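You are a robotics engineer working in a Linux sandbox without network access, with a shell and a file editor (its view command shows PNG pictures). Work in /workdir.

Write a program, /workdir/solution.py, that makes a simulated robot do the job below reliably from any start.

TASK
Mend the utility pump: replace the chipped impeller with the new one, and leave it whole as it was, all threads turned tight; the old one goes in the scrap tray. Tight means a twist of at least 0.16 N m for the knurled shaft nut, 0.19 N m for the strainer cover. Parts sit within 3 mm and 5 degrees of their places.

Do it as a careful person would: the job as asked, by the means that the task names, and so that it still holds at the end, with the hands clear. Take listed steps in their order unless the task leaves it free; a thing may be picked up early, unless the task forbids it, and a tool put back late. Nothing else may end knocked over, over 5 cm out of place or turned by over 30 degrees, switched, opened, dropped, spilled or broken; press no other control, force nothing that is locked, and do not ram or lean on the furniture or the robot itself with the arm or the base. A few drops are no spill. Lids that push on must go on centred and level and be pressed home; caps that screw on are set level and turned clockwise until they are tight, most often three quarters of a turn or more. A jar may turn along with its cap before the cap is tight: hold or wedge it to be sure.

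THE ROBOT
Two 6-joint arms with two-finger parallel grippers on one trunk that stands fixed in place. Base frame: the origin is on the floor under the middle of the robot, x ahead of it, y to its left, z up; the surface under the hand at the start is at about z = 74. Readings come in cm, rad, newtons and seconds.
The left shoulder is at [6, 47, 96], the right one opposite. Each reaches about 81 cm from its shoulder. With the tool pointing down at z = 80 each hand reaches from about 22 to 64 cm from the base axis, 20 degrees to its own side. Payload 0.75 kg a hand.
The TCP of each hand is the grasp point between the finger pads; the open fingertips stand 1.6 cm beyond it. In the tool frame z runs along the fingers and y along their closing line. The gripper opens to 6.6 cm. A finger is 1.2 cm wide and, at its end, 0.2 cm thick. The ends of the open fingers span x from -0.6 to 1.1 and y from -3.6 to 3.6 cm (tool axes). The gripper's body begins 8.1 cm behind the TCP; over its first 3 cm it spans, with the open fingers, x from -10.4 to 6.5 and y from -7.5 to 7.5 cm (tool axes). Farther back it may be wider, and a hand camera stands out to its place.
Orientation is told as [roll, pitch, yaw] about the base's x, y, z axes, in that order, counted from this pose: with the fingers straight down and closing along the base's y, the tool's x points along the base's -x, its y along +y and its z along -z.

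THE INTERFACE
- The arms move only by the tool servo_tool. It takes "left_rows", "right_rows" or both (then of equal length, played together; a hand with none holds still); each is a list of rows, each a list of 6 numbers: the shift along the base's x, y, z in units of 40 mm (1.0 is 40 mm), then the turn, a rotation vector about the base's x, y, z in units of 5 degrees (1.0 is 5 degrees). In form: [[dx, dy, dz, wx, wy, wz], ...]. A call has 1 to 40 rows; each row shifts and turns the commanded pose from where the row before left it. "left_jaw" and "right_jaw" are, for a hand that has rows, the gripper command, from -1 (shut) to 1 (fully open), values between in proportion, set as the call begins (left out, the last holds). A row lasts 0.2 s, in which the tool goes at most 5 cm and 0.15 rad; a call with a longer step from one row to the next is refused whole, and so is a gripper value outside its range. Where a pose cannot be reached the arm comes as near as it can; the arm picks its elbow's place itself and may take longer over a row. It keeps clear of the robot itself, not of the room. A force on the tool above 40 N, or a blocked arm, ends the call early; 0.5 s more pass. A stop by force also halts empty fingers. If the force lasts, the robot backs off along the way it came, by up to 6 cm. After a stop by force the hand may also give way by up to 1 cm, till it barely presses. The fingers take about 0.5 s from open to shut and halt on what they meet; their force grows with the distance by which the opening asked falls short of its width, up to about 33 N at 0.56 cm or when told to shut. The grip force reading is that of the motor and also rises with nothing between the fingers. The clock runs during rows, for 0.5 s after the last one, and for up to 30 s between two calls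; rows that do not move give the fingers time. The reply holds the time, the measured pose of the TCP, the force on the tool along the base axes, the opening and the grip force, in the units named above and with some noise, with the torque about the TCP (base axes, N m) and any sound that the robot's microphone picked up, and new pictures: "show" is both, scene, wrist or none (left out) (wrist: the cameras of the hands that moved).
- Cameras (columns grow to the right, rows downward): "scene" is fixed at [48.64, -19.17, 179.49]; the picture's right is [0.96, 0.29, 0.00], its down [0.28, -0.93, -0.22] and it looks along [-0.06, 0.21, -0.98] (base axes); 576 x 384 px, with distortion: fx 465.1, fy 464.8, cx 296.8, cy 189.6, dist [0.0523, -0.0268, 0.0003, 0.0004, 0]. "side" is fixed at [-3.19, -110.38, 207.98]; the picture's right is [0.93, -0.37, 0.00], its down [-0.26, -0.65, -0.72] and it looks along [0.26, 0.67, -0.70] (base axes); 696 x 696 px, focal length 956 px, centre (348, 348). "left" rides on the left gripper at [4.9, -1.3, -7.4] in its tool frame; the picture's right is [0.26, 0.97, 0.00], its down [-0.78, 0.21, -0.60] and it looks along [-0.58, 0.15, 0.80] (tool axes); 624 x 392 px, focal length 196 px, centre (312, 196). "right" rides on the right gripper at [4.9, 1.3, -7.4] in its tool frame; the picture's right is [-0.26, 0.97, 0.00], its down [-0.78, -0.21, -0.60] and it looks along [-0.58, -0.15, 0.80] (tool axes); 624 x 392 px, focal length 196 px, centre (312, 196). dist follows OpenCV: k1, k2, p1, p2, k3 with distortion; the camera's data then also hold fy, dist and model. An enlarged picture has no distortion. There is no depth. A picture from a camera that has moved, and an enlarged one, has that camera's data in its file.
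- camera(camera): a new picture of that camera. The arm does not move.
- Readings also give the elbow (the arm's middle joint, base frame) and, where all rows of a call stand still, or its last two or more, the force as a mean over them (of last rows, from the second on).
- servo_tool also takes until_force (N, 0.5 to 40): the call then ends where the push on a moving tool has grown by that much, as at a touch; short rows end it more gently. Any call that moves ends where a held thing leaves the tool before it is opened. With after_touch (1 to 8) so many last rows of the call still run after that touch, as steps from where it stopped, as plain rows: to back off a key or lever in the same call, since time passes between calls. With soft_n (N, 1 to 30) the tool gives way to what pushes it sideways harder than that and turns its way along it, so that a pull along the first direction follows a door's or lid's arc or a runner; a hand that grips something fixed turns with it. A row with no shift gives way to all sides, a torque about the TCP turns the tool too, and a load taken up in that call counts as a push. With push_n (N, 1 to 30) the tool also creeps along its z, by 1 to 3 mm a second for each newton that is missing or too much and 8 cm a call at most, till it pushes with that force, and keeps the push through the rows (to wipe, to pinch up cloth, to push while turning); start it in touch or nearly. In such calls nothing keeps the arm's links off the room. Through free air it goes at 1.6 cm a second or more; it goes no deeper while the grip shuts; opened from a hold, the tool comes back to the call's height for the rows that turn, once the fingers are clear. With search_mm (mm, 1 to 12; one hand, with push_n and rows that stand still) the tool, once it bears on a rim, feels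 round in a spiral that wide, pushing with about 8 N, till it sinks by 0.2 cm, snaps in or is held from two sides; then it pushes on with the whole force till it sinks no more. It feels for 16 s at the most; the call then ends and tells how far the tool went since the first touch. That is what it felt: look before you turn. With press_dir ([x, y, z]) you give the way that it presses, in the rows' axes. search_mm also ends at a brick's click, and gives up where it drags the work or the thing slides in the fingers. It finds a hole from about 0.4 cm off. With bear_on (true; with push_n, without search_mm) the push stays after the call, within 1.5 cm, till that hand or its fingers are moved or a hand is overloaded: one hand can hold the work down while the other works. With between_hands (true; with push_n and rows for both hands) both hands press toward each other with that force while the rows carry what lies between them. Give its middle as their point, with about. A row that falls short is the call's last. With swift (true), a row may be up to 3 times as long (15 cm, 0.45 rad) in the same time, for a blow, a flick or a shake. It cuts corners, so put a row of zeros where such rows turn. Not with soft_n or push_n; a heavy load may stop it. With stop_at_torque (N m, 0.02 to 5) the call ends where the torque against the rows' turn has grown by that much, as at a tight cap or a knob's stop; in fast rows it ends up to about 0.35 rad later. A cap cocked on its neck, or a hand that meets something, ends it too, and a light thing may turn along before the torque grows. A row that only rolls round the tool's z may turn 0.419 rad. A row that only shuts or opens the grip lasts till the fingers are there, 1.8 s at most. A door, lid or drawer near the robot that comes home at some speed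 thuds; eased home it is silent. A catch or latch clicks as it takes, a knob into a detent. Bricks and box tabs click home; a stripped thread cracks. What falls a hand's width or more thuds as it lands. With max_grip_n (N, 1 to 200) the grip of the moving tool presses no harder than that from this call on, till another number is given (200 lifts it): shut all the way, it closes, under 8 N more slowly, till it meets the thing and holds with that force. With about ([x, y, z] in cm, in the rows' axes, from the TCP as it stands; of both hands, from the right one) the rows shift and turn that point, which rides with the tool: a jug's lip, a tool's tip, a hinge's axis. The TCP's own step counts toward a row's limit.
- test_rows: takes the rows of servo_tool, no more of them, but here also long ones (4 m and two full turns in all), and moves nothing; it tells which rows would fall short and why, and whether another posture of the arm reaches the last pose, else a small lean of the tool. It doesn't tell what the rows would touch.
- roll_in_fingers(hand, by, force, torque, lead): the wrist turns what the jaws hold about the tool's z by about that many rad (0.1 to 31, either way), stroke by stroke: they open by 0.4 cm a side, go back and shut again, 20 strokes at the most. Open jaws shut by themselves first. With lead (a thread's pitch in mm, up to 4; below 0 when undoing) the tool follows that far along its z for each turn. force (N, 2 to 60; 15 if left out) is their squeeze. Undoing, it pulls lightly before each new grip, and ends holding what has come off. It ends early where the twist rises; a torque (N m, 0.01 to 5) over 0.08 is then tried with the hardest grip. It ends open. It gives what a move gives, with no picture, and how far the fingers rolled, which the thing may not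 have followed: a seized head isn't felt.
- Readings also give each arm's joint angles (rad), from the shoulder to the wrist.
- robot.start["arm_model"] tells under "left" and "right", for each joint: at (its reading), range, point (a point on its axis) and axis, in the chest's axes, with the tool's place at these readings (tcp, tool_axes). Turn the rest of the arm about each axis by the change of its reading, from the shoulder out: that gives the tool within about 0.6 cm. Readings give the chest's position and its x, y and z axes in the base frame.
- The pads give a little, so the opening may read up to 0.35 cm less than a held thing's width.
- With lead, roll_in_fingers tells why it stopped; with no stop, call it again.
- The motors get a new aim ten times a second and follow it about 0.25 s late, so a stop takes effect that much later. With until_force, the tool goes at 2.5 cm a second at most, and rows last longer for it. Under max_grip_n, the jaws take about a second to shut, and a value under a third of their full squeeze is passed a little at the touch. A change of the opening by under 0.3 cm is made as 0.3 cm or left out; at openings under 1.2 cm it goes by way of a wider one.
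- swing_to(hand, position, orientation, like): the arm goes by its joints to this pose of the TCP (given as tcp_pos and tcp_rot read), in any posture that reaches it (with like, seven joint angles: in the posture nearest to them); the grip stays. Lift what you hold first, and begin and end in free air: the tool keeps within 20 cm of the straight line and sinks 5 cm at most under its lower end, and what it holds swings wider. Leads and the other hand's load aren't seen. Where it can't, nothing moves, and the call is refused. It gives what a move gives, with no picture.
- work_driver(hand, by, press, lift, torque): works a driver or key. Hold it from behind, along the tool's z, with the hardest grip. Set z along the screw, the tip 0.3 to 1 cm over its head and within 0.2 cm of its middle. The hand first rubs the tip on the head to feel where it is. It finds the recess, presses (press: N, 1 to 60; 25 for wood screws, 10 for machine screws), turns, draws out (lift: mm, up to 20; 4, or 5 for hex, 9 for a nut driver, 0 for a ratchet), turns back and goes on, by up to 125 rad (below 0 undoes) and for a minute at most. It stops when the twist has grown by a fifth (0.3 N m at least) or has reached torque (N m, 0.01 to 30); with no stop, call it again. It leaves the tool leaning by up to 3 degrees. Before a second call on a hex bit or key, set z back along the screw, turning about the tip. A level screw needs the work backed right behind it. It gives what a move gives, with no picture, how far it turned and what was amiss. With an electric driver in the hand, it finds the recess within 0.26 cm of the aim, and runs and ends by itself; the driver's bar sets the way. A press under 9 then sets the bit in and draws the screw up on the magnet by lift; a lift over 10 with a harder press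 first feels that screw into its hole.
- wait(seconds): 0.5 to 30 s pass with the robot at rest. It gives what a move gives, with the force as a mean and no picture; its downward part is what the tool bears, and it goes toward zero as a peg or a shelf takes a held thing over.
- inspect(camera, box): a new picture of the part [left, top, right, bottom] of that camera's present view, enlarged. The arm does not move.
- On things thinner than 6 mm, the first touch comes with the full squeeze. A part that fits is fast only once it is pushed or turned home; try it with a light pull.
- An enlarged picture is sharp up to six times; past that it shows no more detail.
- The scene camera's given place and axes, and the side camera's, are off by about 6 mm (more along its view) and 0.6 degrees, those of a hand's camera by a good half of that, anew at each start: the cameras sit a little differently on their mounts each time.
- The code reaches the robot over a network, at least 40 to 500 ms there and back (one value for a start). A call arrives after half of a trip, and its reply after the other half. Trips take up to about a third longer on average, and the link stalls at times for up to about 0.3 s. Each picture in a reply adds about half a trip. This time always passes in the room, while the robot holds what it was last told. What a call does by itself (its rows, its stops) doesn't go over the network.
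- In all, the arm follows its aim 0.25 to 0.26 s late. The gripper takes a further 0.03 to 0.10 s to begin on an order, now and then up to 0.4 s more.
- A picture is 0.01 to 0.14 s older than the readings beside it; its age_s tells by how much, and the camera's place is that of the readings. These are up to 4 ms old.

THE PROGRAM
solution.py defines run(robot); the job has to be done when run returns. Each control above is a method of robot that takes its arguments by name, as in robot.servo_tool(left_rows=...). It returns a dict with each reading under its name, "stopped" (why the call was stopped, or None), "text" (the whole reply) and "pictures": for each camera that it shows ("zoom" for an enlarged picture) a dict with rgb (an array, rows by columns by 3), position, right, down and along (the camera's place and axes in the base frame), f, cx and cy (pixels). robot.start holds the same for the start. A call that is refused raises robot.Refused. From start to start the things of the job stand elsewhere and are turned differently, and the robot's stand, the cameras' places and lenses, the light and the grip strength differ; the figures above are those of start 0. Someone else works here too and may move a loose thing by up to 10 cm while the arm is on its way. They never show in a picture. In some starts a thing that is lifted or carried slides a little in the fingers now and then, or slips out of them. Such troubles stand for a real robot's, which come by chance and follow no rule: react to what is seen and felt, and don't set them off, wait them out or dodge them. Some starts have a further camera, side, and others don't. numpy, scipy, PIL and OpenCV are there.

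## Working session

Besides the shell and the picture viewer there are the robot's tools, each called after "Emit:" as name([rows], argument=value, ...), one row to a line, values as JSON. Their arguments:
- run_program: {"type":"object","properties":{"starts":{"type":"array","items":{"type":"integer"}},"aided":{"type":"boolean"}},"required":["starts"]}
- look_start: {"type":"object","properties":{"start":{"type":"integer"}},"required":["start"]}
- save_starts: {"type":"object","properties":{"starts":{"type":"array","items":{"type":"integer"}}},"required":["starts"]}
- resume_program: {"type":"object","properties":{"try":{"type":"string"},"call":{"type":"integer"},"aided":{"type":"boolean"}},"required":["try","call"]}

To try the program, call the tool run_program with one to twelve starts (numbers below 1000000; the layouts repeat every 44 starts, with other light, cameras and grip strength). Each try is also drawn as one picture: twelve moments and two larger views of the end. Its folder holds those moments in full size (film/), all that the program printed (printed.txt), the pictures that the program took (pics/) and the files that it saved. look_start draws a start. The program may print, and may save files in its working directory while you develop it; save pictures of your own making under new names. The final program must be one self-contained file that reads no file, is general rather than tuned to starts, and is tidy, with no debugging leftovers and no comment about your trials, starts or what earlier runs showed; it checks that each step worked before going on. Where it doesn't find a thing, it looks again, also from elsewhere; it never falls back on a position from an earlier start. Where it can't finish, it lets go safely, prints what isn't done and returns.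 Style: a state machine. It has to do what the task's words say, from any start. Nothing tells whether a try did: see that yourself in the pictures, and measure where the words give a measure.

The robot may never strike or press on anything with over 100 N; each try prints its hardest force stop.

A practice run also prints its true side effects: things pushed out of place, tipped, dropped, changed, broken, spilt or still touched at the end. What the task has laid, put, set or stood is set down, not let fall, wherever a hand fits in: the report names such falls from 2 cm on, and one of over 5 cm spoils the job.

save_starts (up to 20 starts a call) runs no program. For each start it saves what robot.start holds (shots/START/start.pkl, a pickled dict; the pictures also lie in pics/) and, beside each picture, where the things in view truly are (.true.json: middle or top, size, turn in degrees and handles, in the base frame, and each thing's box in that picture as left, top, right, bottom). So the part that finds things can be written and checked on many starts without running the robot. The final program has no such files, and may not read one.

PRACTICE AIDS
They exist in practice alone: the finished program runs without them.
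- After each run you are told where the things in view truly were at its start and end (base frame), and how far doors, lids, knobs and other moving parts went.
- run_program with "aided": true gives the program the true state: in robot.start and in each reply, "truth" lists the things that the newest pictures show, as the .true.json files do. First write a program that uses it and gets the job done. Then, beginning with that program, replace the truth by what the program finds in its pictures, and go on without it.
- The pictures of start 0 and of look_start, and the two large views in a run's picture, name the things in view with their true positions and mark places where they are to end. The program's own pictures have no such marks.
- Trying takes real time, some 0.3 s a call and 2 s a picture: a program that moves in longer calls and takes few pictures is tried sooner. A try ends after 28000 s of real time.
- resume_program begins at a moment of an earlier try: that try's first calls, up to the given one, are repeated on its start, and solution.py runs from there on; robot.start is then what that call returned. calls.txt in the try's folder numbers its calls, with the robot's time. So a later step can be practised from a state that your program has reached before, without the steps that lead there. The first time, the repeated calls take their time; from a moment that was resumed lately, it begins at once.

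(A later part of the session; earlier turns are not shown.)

```bash
cd /workdir && grep -v 'level \[0\]' runs/029_start0/trace.txt | sed -n 1,175p | cut -c1-190
```

```text
292 t0 STATE slip new on real 26
293 t435    go [1]  l [30.8  -2.56 95.32] y-90 [2.4 0.8] F[-6. 14. -4.] Mz0.09 w5.48 | [30.9, -2.1, 94.2] [93.2, 95.1] y-91.0 t4
294 t437    go [1]  l [38.23  9.55 94.95] y-30 [2.2 0. ] F[ 10. -11.   0.] Mz-0.07 w5.48 | [37.9, 9.7, 93.6] [92.8, 94.4] y-30.0 t2
295 t437     fit_board [18 18 12 27] d[0.44 0.33 0.14] [ 0.7 -0.1 -0.4] err[0.4 0.4 0.1]
296 t437     fit_thing new impeller [37.55  9.71 92.9 ] y61 t2.7 [ 8 14 14 10  9 12 31 28 27] sh0.77 | [37.9, 9.7, 93.6] [92.8, 94.4] y-30.0 t2
297 t439    level [1]  l [37.78  9.48 94.81] y-29 [-0.2 -1.3] F[  8. -12.   1.] Mz0.0 w5.48 | [37.9, 9.7, 93.6] [92.9, 94.3] y-30.0 t0
299 t441    settle [2] True l [38.23  9.98 94.96] y-29 [-0.2 -1.4] F[  6. -10.  -2.] Mz0.06 w5.48 | [38.3, 10.2, 93.7] [93.0, 94.4] y-30.0 t1
300 t441     fit_thing new impeller [38.   10.15 93.05] y61 t0.6 [ 8 14 14  8 10 12 27 29 29] sh0.76 | [38.3, 10.2, 93.7] [93.0, 94.4] y-30.0 t1
300 t441     fit_pump [38.03 10.08 87.26] y0 t0.0 [54 14] sh0.92 [0.01 0.01 0.02]
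303 t446    lower [3] 1.16 l [38.28  9.95 93.63] y-29 [-1.1 -2. ] F[ 4. -4.  2.] Mz-0.03 w5.48 | [38.4, 10.1, 92.4] [91.6, 93.1] y-30.0 t1
304 t446     fit_thing new impeller [38.09 10.1  91.7 ] y61 t0.6 [ 8 14 14 13  8 10 31 29 30] sh0.79 | [38.4, 10.1, 92.4] [91.6, 93.1] y-30.0 t1
304 t446     fit_pump [38.03 10.07 87.24] y0 t0.1 [54 14] sh0.91 [0.01 0.01 0.02]
308 t451    lower [4] 0.18 l [38.35  9.92 92.66] y-29 [-1.5 -2.4] F[1. 0. 3.] Mz-0.09 w5.48 | [38.4, 10.1, 91.4] [90.6, 92.2] y-30.0 t2
317 t460    lower [9] -0.54 l [38.26  9.92 90.69] y-29 [-1.7 -2.6] F[ 2. -3.  9.] Mz-0.07 w5.48 | [38.4, 10.1, 89.4] [88.6, 90.3] y-29.0 t2
318 t460     fit_thing new impeller [38.06 10.04 88.82] y61 t2.3 [ 8 12 12 13 11 11 49 26 29] sh0.86 | [38.4, 10.1, 89.4] [88.6, 90.3] y-29.0 t2
318 t460     fit_pump [38.02 10.08 87.21] y0 t0.1 [57 11] sh0.92 [0.01 0.01 0.02]
318 t460    _offer [26] [ 0.05 -0.04  1.62] y61 t2.3  
319 t464    wiggle [1]  l [38.28  9.91 90.26] y-29 [-1.9 -2.6] F[-0.  2.  5.] Mz-0.13 w5.48 | [38.4, 10.1, 89.0] [88.2, 89.8] y-30.0 t2
320 t464     fit_thing new impeller [38.08 10.03 88.4 ] y61 t1.9 [ 9 13 12 12 12 13 45 27 23] sh0.84 | [38.4, 10.1, 89.0] [88.2, 89.8] y-30.0 t2
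320 t464     fit_pump [38.04 10.06 87.2 ] y0 t0.1 [62 11] sh0.89 [0.01 0.01 0.01]
320 t464 STATE press new home real 63
321 t469    wiggle [1]  l [38.31  9.88 90.06] y-30 [-2.  -2.8] F[-0.  2.  8.] Mz-0.2 w5.48 | [38.4, 10.1, 88.9] [88.2, 89.5] y-30.0 t0
322 t469     fit_thing new impeller [38.08 10.04 88.26] y60 t0.3 [ 9 12 12 13 12 13 46 24 16] sh0.80 | [38.4, 10.1, 88.9] [88.2, 89.5] y-30.0 t0
322 t469     fit_pump [38.05 10.06 87.19] y0 t0.1 [66 12] sh0.84 [0.01 0.01 0.01]
323 t474    wiggle [1]  l [38.36  9.85 89.97] y-30 [-2.2 -3.1] F[ 0.  3. 11.] Mz-0.24 w5.48 | [38.4, 10.1, 88.9] [88.2, 89.5] y-31.0 t0
324 t474     fit_thing new impeller [38.09 10.03 88.27] y59 t0.3 [ 9 13 12 11 13 13 45 25 17] sh0.81 | [38.4, 10.1, 88.9] [88.2, 89.5] y-31.0 t0
324 t474     fit_pump [38.05 10.05 87.2 ] y0 t0.1 [64 12] sh0.84 [0.01 0.01 0.01]
326 t478    let_go [1]  l [37.75 10.21 90.97] y-29 [ 0.2 -1.1] F[ 1. -0. -5.] Mz0.02 w6.55 
327 t478     fit_thing new impeller [38.09 10.06 88.24] y-1 t0.2 [12 11 13 11 14 13 47 25 17] sh0.80 | [38.4, 10.1, 88.9] [88.2, 89.5] y-31.0 t0
327 t478     fit_pump [38.05 10.07 87.18] y0 t0.2 [71 17] sh0.85 [0.01 0.01 0.01]
327 t478 STATE fetch nut real 93
328 t479    go [1]  l [37.36 10.69 93.27] y-29 [2.5 0.9] F[-0. -1. -5.] Mz0.08 w6.55 
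329 t480    go [1]  l [37.47 10.56 94.43] y-29 [2.6 0.9] F[ 1. -1. -4.] Mz0.02 w6.55 
330 t482    go [1]  l [29.68 22.46 95.64] y11 [1.4 1.3] F[ 5. -7. -1.] Mz-0.11 w6.55 
331 t483    go [1]  l [29.57 22.57 90.9 ] y11 [0.5 0.8] F[-0. -1.  3.] Mz-0.01 w6.55 
332 t484    go [1]  l [29.54 22.59 90.21] y11 [0.5 0.8] F[ 0. -1.  4.] Mz-0.07 w6.55 
333 t484     fit_board [18 33 22  0] d[-0.11  0.02  0.19] [-0.1  0.2 -0.8] err[0.5 0.3 0.2]
335 t484     fit_thing shaft nut [28.13 22.02 75.48] y0 t0.8 [40 24 13 16] sh0.80 | [28.5, 22.1, 76.0] [75.4, 76.6] y107.0 t0
336 t486    go [1]  l [28.16 22.06 82.45] y12 [0.4 0.6] F[ 2. -0.  3.] Mz-0.02 w3.55 
337 t486     fit_thing shaft nut [27.98 21.95 75.41] y1 t0.8 [44 23 18 17] sh0.88 | [28.5, 22.1, 76.0] [75.4, 76.6] y107.0 t0
344 t495    settle [7] True l [28.02 21.94 79.05] y12 [0.7 0.9] F[-4.  6.  3.] Mz0.03 w3.55 
345 t495     fit_thing shaft nut [27.98 21.94 75.35] y0 t1.3 [44 21 19 19] sh0.89 | [28.5, 22.1, 76.0] [75.4, 76.6] y107.0 t0
348 t499    settle [3] True l [28.11 21.84 77.31] y11 [0.7 1. ] F[-3.  4.  3.] Mz0.05 w3.55 
349 t500    grab [1] True l [28.17 21.77 77.31] y11 [0.6 0.9] F[-2.  1.  4.] Mz0.1 w2.18 | [28.5, 21.9, 76.0] [75.4, 76.6] y108.0 t0
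351 t502     fit_thing shaft nut [27.81 22.25 78.61] y-0 t2.1 [39 19 24 18] sh0.93 | [28.3, 22.3, 79.2] [78.6, 79.9] y107.0 t1
351 t502    _well_held [0] True  
351 t502 STATE start nut real 109
352 t504    go [1]  l [27.47 22.52 95.18] y11 [3.  3.4] F[ 0. -1. -5.] Mz0.06 w2.18 | [27.6, 22.6, 93.9] [93.2, 94.6] y107.0 t3
353 t507    go [1]  l [37.98 10.34 95.49] y108 [0.8 1.5] F[-8. 10. -2.] Mz-0.1 w2.18 | [38.4, 10.5, 94.3] [93.6, 94.9] y-158.0 t1
354 t507     fit_board [16 10 33  0] d[ 0.01 -0.12 -0.21] [ 0.4 -0.2  1. ] err[0.3 0.9 0.2]
355 t507     fit_thing shaft nut [37.99 10.49 93.72] y95 t0.2 [39 16 16 18] sh0.82 | [38.4, 10.5, 94.3] [93.7, 94.9] y-158.0 t1
356 t509    level [1]  l [38.08 10.5  95.71] y108 [0.3 1.5] F[0. 1. 1.] Mz-0.11 w2.18 | [38.4, 10.4, 94.3] [93.7, 94.9] y-157.0 t1
358 t511    settle [2] True l [38.12 10.28 95.38] y108 [0.4 1.6] F[-6.  9. -1.] Mz-0.12 w2.18 | [38.5, 10.2, 94.0] [93.3, 94.6] y-157.0 t1
359 t511     fit_thing shaft nut [38.07 10.21 93.4 ] y96 t0.2 [39 16 19 17] sh0.84 | [38.5, 10.2, 94.0] [93.3, 94.6] y-157.0 t1
359 t511     fit_pump [38.08 10.05 87.21] y0 t0.1 [60 20] sh0.87 [0.01 0.01 0.02]
361 t514    lower [2] 1.02 l [38.09 10.07 93.51] y108 [0.1 1.5] F[ 2. -3.  3.] Mz-0.05 w2.18 | [38.4, 10.0, 92.1] [91.5, 92.7] y-156.0 t1
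362 t514     fit_thing shaft nut [38.08  9.95 91.63] y96 t0.0 [34 19 19 12] sh0.78 | [38.4, 10.0, 92.1] [91.5, 92.7] y-156.0 t1
362 t514     fit_pump [38.08 10.07 87.2 ] y0 t0.2 [60 21] sh0.86 [0.01 0.01 0.02]
365 t517    lower [3] 0.17 l [37.99 10.15 92.55] y108 [0.1 1.3] F[ 1. -2.  2.] Mz0.02 w2.18 | [38.3, 10.0, 91.1] [90.5, 91.7] y-156.0 t1
368 t520    lower [3] 0.13 l [38.07 10.2  92.31] y108 [0.1 1.3] F[-0. -1.  8.] Mz0.01 w2.18 | [38.4, 10.1, 90.9] [90.3, 91.5] y-156.0 t0
369 t520     fit_thing shaft nut [38.07 10.07 90.46] y96 t0.7 [38 18 18 19] sh0.86 | [38.4, 10.1, 90.9] [90.3, 91.5] y-156.0 t0
369 t520     fit_pump [38.07 10.08 87.17] y0 t0.1 [60 23] sh0.86 [0.01 0.01 0.01]
369 t520    _offer [18] [-0.   -0.02  3.29] y96 t0.7  
371 t537     fit_thing shaft nut [38.09 10.07 90.47] y92 t1.0 [34 18 11 18] sh0.75 | [38.4, 10.1, 90.9] [90.3, 91.5] y-154.0 t0
371 t537     fit_pump [38.09 10.09 87.17] y0 t0.1 [61 19] sh0.88 [0.01 0.01 0.01]
372 t539 STATE fetch nut real 167
373 t539     fit_thing shaft nut [37.92 10.93 90.62] y94 t1.1 [33 20 24 17] sh0.89 | [38.3, 10.9, 91.2] [90.5, 91.8] y-150.0 t1
373 t539    _well_held [0] True  
373 t539 STATE start nut real 167
374 t541    go [1]  l [38.53 10.47 96.32] y106 [0.6 2. ] F[-8. 11. -3.] Mz-0.09 w2.11 | [38.9, 10.3, 95.0] [94.4, 95.6] y-149.0 t1
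375 t541     fit_board [17 10 32  0] d[0.01 0.01 0.02] [ 0.2 -0.1  0. ] err[0.3 0.9 0.2]
376 t541     fit_thing shaft nut [38.49 10.38 94.42] y94 t1.0 [37 19 20 19] sh0.89 | [38.8, 10.3, 95.0] [94.4, 95.6] y-149.0 t1
377 t542    level [1]  l [38.74 10.38 96.2 ] y107 [0.5 1.1] F[ 4. -2.  1.] Mz-0.12 w2.11 | [39.1, 10.1, 94.9] [94.3, 95.5] y-148.0 t1
379 t544    settle [2] True l [38.14 10.1  95.4 ] y107 [0.8 1.4] F[ 6. -6.  2.] Mz-0.07 w2.11 | [38.5, 9.9, 94.1] [93.5, 94.7] y-147.0 t1
380 t544     fit_thing shaft nut [38.11  9.95 93.5 ] y96 t0.4 [36 20 21 17] sh0.89 | [38.5, 9.9, 94.1] [93.5, 94.7] y-147.0 t1
380 t544     fit_pump [38.08 10.06 87.19] y1 t0.1 [59 24] sh0.90 [0.01 0.01 0.02]
383 t548    lower [3] 1.09 l [38.12 10.17 93.47] y107 [0.3 0.9] F[ 1. -1.  2.] Mz0.0 w2.11 | [38.5, 9.9, 92.2] [91.6, 92.8] y-147.0 t0
384 t548     fit_thing shaft nut [38.11 10.02 91.62] y96 t0.5 [28 17 23 14] sh0.77 | [38.5, 9.9, 92.2] [91.6, 92.8] y-147.0 t0
384 t548     fit_pump [38.09 10.11 87.18] y0 t0.1 [58 19] sh0.82 [0.01 0.01 0.01]
387 t552    lower [3] 0.16 l [38.02 10.27 92.49] y107 [0.3 0.9] F[-1.  1.  3.] Mz-0.04 w2.11 | [38.4, 10.0, 91.2] [90.6, 91.8] y-147.0 t0
391 t556    lower [4] 0.07 l [38.12 10.23 92.2 ] y107 [0.  0.7] F[-2.  2. 11.] Mz-0.08 w2.11 | [38.4, 10.1, 90.9] [90.3, 91.5] y-147.0 t0
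392 t556     fit_thing shaft nut [38.13 10.1  90.45] y96 t1.0 [33 18 18 19] sh0.82 | [38.4, 10.1, 90.9] [90.3, 91.5] y-147.0 t0
392 t556     fit_pump [38.12 10.09 87.17] y0 t0.2 [64 21] sh0.87 [0.01 0.01 0.01]
392 t556    _offer [19] [0.01 0.01 3.29] y96 t1.0  
394 t573     fit_thing shaft nut [38.08 10.12 90.46] y96 t1.0 [35 20 15 18] sh0.83 | [38.4, 10.1, 90.9] [90.3, 91.5] y-147.0 t0
394 t573     fit_pump [38.09 10.11 87.18] y0 t0.2 [61 20] sh0.87 [0.01 0.01 0.01]
395 t575 STATE fetch nut real 227
396 t575     fit_thing shaft nut [37.8  10.81 91.12] y96 t1.2 [36 19 22 17] sh0.89 | [38.2, 10.7, 91.7] [91.0, 92.3] y-146.0 t2
396 t575    _well_held [0] True  
396 t575 STATE start nut real 227
397 t576    go [1]  l [38.37 10.38 96.03] y107 [0.8 1.2] F[-5.  6. -1.] Mz0.09 w2.07 | [38.7, 10.2, 94.8] [94.2, 95.4] y-147.0 t1
398 t576     fit_board [17 10 33  0] d[-0.05 -0.07  0.04] [-0.1 -0.   0. ] err[0.3 0.9 0.2]
399 t576     fit_thing shaft nut [38.36 10.38 94.19] y95 t0.3 [37 17 20 12] sh0.81 | [38.7, 10.2, 94.8] [94.2, 95.4] y-147.0 t1
401 t578    level [2]  l [38.63 10.22 95.97] y108 [0.4 0.7] F[1. 1. 1.] Mz-0.1 w2.07 | [38.9, 10.1, 94.8] [94.2, 95.4] y-146.0 t0
403 t580    settle [2] True l [38.25 10.19 95.2 ] y108 [0.6 0.9] F[ 7. -7.  0.] Mz-0.07 w2.07 | [38.5, 10.0, 94.1] [93.4, 94.7] y-146.0 t1
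404 t580     fit_thing shaft nut [38.19 10.18 93.37] y97 t0.3 [37 19 20 19] sh0.89 | [38.5, 10.0, 94.1] [93.4, 94.7] y-146.0 t1
404 t580     fit_pump [38.16 10.13 87.14] y1 t0.1 [55 24] sh0.87 [0.01 0.01 0.02]
407 t585    lower [3] 1.12 l [38.13 10.11 93.39] y108 [-0.   0.3] F[ 2. -2.  2.] Mz-0.01 w2.07 | [38.4, 9.9, 92.2] [91.6, 92.8] y-146.0 t0
408 t585     fit_thing shaft nut [38.1  10.07 91.63] y97 t0.3 [32 18 23 14] sh0.82 | [38.4, 9.9, 92.2] [91.6, 92.8] y-146.0 t0
408 t585     fit_pump [38.14 10.12 87.16] y0 t0.1 [57 20] sh0.87 [0.01 0.01 0.02]
411 t588    lower [3] 0.20 l [38.06 10.15 92.42] y108 [-0.2  0.2] F[0. 0. 3.] Mz-0.03 w2.07 | [38.4, 10.0, 91.2] [90.6, 91.8] y-146.0 t0
415 t592    lower [4] 0.04 l [38.14 10.22 92.06] y108 [-0.3  0. ] F[-2.  3.  9.] Mz-0.06 w2.07 | [38.4, 10.1, 90.9] [90.3, 91.5] y-146.0 t0
416 t592     fit_thing shaft nut [38.14 10.13 90.38] y98 t0.9 [33 16 21 18] sh0.83 | [38.4, 10.1, 90.9] [90.3, 91.5] y-146.0 t0
416 t592     fit_pump [38.14 10.12 87.12] y0 t0.1 [62 18] sh0.83 [0.01 0.01 0.01]
416 t592    _offer [20] [-0.    0.01  3.26] y97 t0.9  
418 t609     fit_thing shaft nut [38.14 10.13 90.45] y98 t1.2 [34 20 15 19] sh0.83 | [38.4, 10.1, 90.9] [90.3, 91.5] y-146.0 t0
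418 t609     fit_pump [38.13 10.12 87.17] y1 t0.2 [62 20] sh0.88 [0.01 0.01 0.01]
419 t611 STATE fetch nut real 284
420 t611     fit_thing shaft nut [37.63 11.3  90.64] y99 t1.3 [37 17 23 18] sh0.90 | [38.0, 11.2, 91.2] [90.6, 91.9] y-145.0 t1
420 t611    _well_held [0] True  
420 t611 STATE start nut real 284
421 t612    go [1]  l [38.56 10.3  96.27] y108 [1.6 1.1] F[-8.  9. -3.] Mz0.12 w2.07 | [38.8, 10.2, 95.2] [94.6, 95.8] y-146.0 t1
422 t612     fit_board [18 10 33  0] d[ 0.03  0.01 -0.03] [ 0.1 -0.1  0. ] err[0.3 0.9 0.2]
423 t612     fit_thing shaft nut [38.51 10.28 94.61] y98 t0.9 [36 18 23 19] sh0.91 | [38.8, 10.2, 95.2] [94.6, 95.8] y-146.0 t1
424 t614    level [1]  l [38.64 10.28 96.37] y108 [1.8 1. ] F[-7. 10. -2.] Mz-0.02 w2.07 | [38.9, 10.1, 95.3] [94.6, 95.9] y-146.0 t1
426 t616    settle [2] True l [38.23 10.06 95.2 ] y107 [2.1 0.5] F[ 5. -6.  1.] Mz-0.09 w2.07 | [38.5, 9.9, 94.1] [93.5, 94.7] y-146.0 t1
427 t616     fit_thing shaft nut [38.18 10.06 93.48] y98 t0.3 [36 16 19 19] sh0.85 | [38.5, 9.9, 94.1] [93.5, 94.7] y-146.0 t1
427 t616     fit_pump [38.21 10.09 87.18] y1 t0.0 [61 23] sh0.91 [0.01 0.01 0.02]
430 t620    lower [3] 1.11 l [38.21 10.06 93.31] y107 [1.5 0. ] F[ 1. -1.  4.] Mz-0.07 w2.07 | [38.5, 9.9, 92.2] [91.6, 92.8] y-146.0 t1
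431 t620     fit_thing shaft nut [38.16 10.06 91.57] y98 t0.3 [32 19 20 17] sh0.83 | [38.5, 9.9, 92.2] [91.5, 92.8] y-146.0 t1
431 t620     fit_pump [38.2  10.08 87.19] y0 t0.1 [58 18] sh0.86 [0.01 0.01 0.01]
433 t622    lower [2] 0.17 l [38.23 10.08 92.4 ] y107 [1.7 0.2] F[-2.  1.  2.] Mz-0.06 w2.07 | [38.5, 9.9, 91.3] [90.6, 91.9] y-146.0 t1
437 t626    lower [4] -0.06 l [38.28 10.02 91.97] y107 [ 1.4 -0.1] F[ 6. -6. 10.] Mz-0.02 w2.07 | [38.5, 10.0, 90.9] [90.3, 91.5] y-142.0 t0
438 t626     fit_thing shaft nut [38.21 10.14 90.39] y97 t0.3 [35 21 15 15] sh0.80 | [38.5, 10.0, 90.9] [90.3, 91.5] y-142.0 t0
438 t626     fit_pump [38.21 10.09 87.17] y0 t0.1 [60 14] sh0.83 [0.01 0.01 0.01]
438 t626    _offer [18] [-0.    0.05  3.23] y97 t0.3  
439 t635    roll [1]  l [38.3  10.02 91.7 ] y-205 [ 2.3 -0.9] F[ 5. -5.  5.] Mz0.1 w2.11 | [38.5, 10.0, 90.8] [90.2, 91.4] y-98.0 t0
440 t637    comes_away [1] False l [38.23 10.11 91.7 ] y-206 [ 2.5 -0.6] F[-1.  2. -6.] Mz0.01 w2.11 | [38.4, 10.1, 90.8] [90.2, 91.4] y-98.0 t0
441 t640    let_go [1]  l [38.05 10.34 92.97] y-206 [3.7 0.4] F[ 0.  0. -6.] Mz0.08 w3.63 
442 t643    roll [1]  l [38.08  9.98 93.41] y107 [2.4 1.2] F[  8. -10.  -0.] Mz-0.12 w3.63 
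442 t643 STATE tighten nut real 326
443 t643     fit_thing shaft nut [38.12 10.12 90.31] y0 t0.4 [39 19 18 14] sh0.78 | [38.4, 10.1, 90.8] [90.2, 91.4] y-98.0 t0
443 t643     fit_pump [38.13 10.1  87.16] y0 t0.1 [71 22] sh0.89 [0.01 0.01 0.01]
444 t644    level [1]  l [37.98  9.92 93.41] y108 [0.7 0.1] F[  9. -11.  -0.] Mz-0.13 w3.63 
449 t650    settle [5] True l [38.14 10.24 92.26] y109 [ 0.3 -0.2] F[ 6. -8.  0.] Mz0.01 w3.63 
450 t651    grab [1] True l [38.12 10.25 92.26] y108 [ 0.2 -0.1] F[ 2. -4.  0.] Mz0.1 w2.15 | [38.4, 10.1, 90.8] [90.2, 91.4] y-98.0 t0
452 t661    roll [2]  l [38.14 10.17 92.2 ] y-206 [ 1. -1.] F[ 3. -5. -0.] Mz0.11 w2.11 | [38.4, 10.1, 90.7] [90.1, 91.3] y-60.0 t0
453 t663    let_go [1]  l [37.98 10.56 93.58] y-206 [ 1.7 -0.7] F[-0. -2. -5.] Mz0.07 w3.59 
454 t666    roll [1]  l [38.41 10.34 94.04] y108 [0.6 0.1] F[ 7. -8. -2.] Mz-0.08 w3.59 
455 t666     fit_thing shaft nut [38.12 10.11 90.33] y5 t0.7 [39 15 19 18] sh0.78 | [38.4, 10.1, 90.7] [90.1, 91.3] y-60.0 t0
455 t666     fit_pump [38.1  10.14 87.2 ] y0 t0.1 [70 26] sh0.90 [0.01 0.01 0.01]
462 t675    settle [7] True l [38.11 10.16 92.17] y108 [-0.1 -0.5] F[ 0. -1.  2.] Mz-0.02 w3.59 
463 t676    grab [1] True l [38.13 10.17 92.17] y108 [-0.1 -0.6] F[ 2. -2.  3.] Mz0.01 w2.18 | [38.4, 10.1, 90.7] [90.1, 91.3] y-60.0 t0
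465 t688    roll [2]  l [38.19 10.17 92.04] y-205 [ 0.5 -1.9] F[ 7. -8.  5.] Mz0.09 w2.11 | [38.4, 10.1, 90.6] [90.0, 91.2] y-20.0 t0
466 t690    let_go [1]  l [37.93 10.39 93.54] y-206 [ 1.9 -0.6] F[ 0. -1. -5.] Mz0.09 w3.63 
467 t694    roll [1]  l [37.9  10.05 93.96] y107 [0.6 0.2] F[ 11. -11.  -0.] Mz-0.09 w3.63 
468 t694     fit_thing shaft nut [38.16 10.05 90.29] y-4 t0.5 [33 17 23 20] sh0.80 | [38.4, 10.1, 90.6] [90.0, 91.2] y-20.0 t0
468 t694     fit_pump [38.12 10.12 87.18] y0 t0.2 [72 23] sh0.88 [0.01 0.01 0.01]
472 t699    settle [4] True l [38.23 10.16 92.3 ] y108 [-0.5 -0.9] F[ 0. -1.  3.] Mz0.04 w3.63 
473 t701    grab [1] True l [38.18 10.14 92.28] y108 [-0.4 -0.9] F[ 2. -2.  5.] Mz0.02 w2.18 | [38.4, 10.1, 90.6] [90.0, 91.2] y-20.0 t0
475 t713    roll [2]  l [38.21 10.17 92.15] y-205 [ 0.4 -1.8] F[ 4. -7.  8.] Mz0.11 w2.18 | [38.4, 10.1, 90.5] [89.8, 91.1] y26.0 t0
476 t715    let_go [1]  l [37.9  10.49 93.73] y-206 [ 1.7 -0.7] F[ 0. -1. -5.] Mz0.07 w3.59 
477 t719    roll [1]  l [38.15 10.33 94.14] y108 [0.5 0.3] F[  9. -10.   0.] Mz-0.08 w3.59 
478 t719     fit_thing shaft nut [38.19 10.04 90.27] y-9 t0.3 [32 12 23 15] sh0.71 | [38.4, 10.1, 90.5] [89.9, 91.1] y26.0 t0
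478 t719     fit_pump [38.12 10.14 87.19] y0 t0.2 [70 26] sh0.88 [0.01 0.01 0.01]
485 t727    settle [7] True l [38.17 10.19 92.07] y108 [-0.2 -0.4] F[-7. 10. -2.] Mz-0.08 w3.59 
486 t728    grab [1] True l [38.18 10.18 92.08] y108 [-0.  -0.3] F[-7.  9. -1.] Mz-0.13 w2.15 | [38.4, 10.1, 90.5] [89.9, 91.1] y27.0 t0
488 t742    roll [2]  l [38.24 10.09 91.89] y-206 [ 1.2 -1.5] F[-0.  1.  1.] Mz0.1 w2.07 | [38.5, 10.1, 90.3] [89.7, 90.9] y82.0 t0
489 t744    let_go [1]  l [38.22 10.04 93.78] y-206 [ 2.  -0.7] F[ 1. -1. -5.] Mz0.07 w3.59 
490 t748    roll [1]  l [38.12  9.71 93.99] y107 [0.5 0.3] F[ 11. -11.   0.] Mz-0.08 w3.59 
491 t748     fit_thing shaft nut [38.28  9.91 90.28] y-14 t2.0 [34  5 16 20] sh0.65 | [38.5, 10.1, 90.3] [89.7, 90.9] y82.0 t0
491 t748     fit_pump [38.15 10.1  87.18] y0 t0.2 [70 21] sh0.89 [0.01 0.01 0.02]
497 t755    settle [6] True l [38.38 10.09 92.3 ] y107 [-0.4 -0.6] F[ 3. -3.  3.] Mz-0.09 w3.59 
498 t757    grab [1] True l [38.26  9.99 92.26] y107 [-0.4 -0.7] F[ 5. -7.  6.] Mz0.04 w2.11 | [38.5, 10.1, 90.3] [89.7, 90.9] y80.0 t0
500 t772    roll [2]  l [38.41 10.03 92.17] y-205 [ 0.6 -1.9] F[ 4. -6.  3.] Mz0.1 w2.07 | [38.5, 10.1, 90.2] [89.6, 90.8] y123.0 t0
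501 t774    let_go [1]  l [38.1  10.23 94.01] y-205 [ 1.8 -0.5] F[ 0. -1. -6.] Mz0.07 w3.59 
502 t777    roll [1]  l [38.38 10.09 94.41] y108 [0.6 0.2] F[  9. -11.  -0.] Mz-0.08 w3.59 
503 t777     fit_thing shaft nut [38.24 10.04 89.93] y-11 t1.3 [35  9 16 19] sh0.68 | [38.5, 10.1, 90.2] [89.6, 90.8] y123.0 t0
503 t777     fit_pump [38.18 10.1  87.21] y0 t0.1 [68 26] sh0.87 [0.01 0.01 0.01]
512 t788    settle [9] True l [38.16 10.17 91.72] y108 [-0.1 -0.5] F[-8.  9. -2.] Mz-0.02 w3.59 
513 t789    grab [1] True l [38.21 10.18 91.72] y108 [ 0.  -0.3] F[-8.  9.  0.] Mz0.0 w2.18 | [38.5, 10.1, 90.2] [89.6, 90.8] y122.0 t0
514 t802   STOP stopped in row 36 (left hand): the torque grew by the amount asked; the commanded pose is now the measured one
514 t802    roll [1] stopped in row 36 (left hand): the torque grew by the amount asked; the commanded pose is now the measured one l [38.24 10.12 91.58] y-162 [ 2.2 -1.6] F[1. 1. 0.] Mz-0.2
515 t805    let_go [1]  l [38.2  10.2  92.67] y-161 [ 3.  -0.9] F[-1.  1. -5.] Mz0.03 w3.59 
516 t808    roll [1]  l [38.22  9.83 93.28] y108 [2.7 0.6] F[ 5. -7.  1.] Mz-0.11 w3.59 
```

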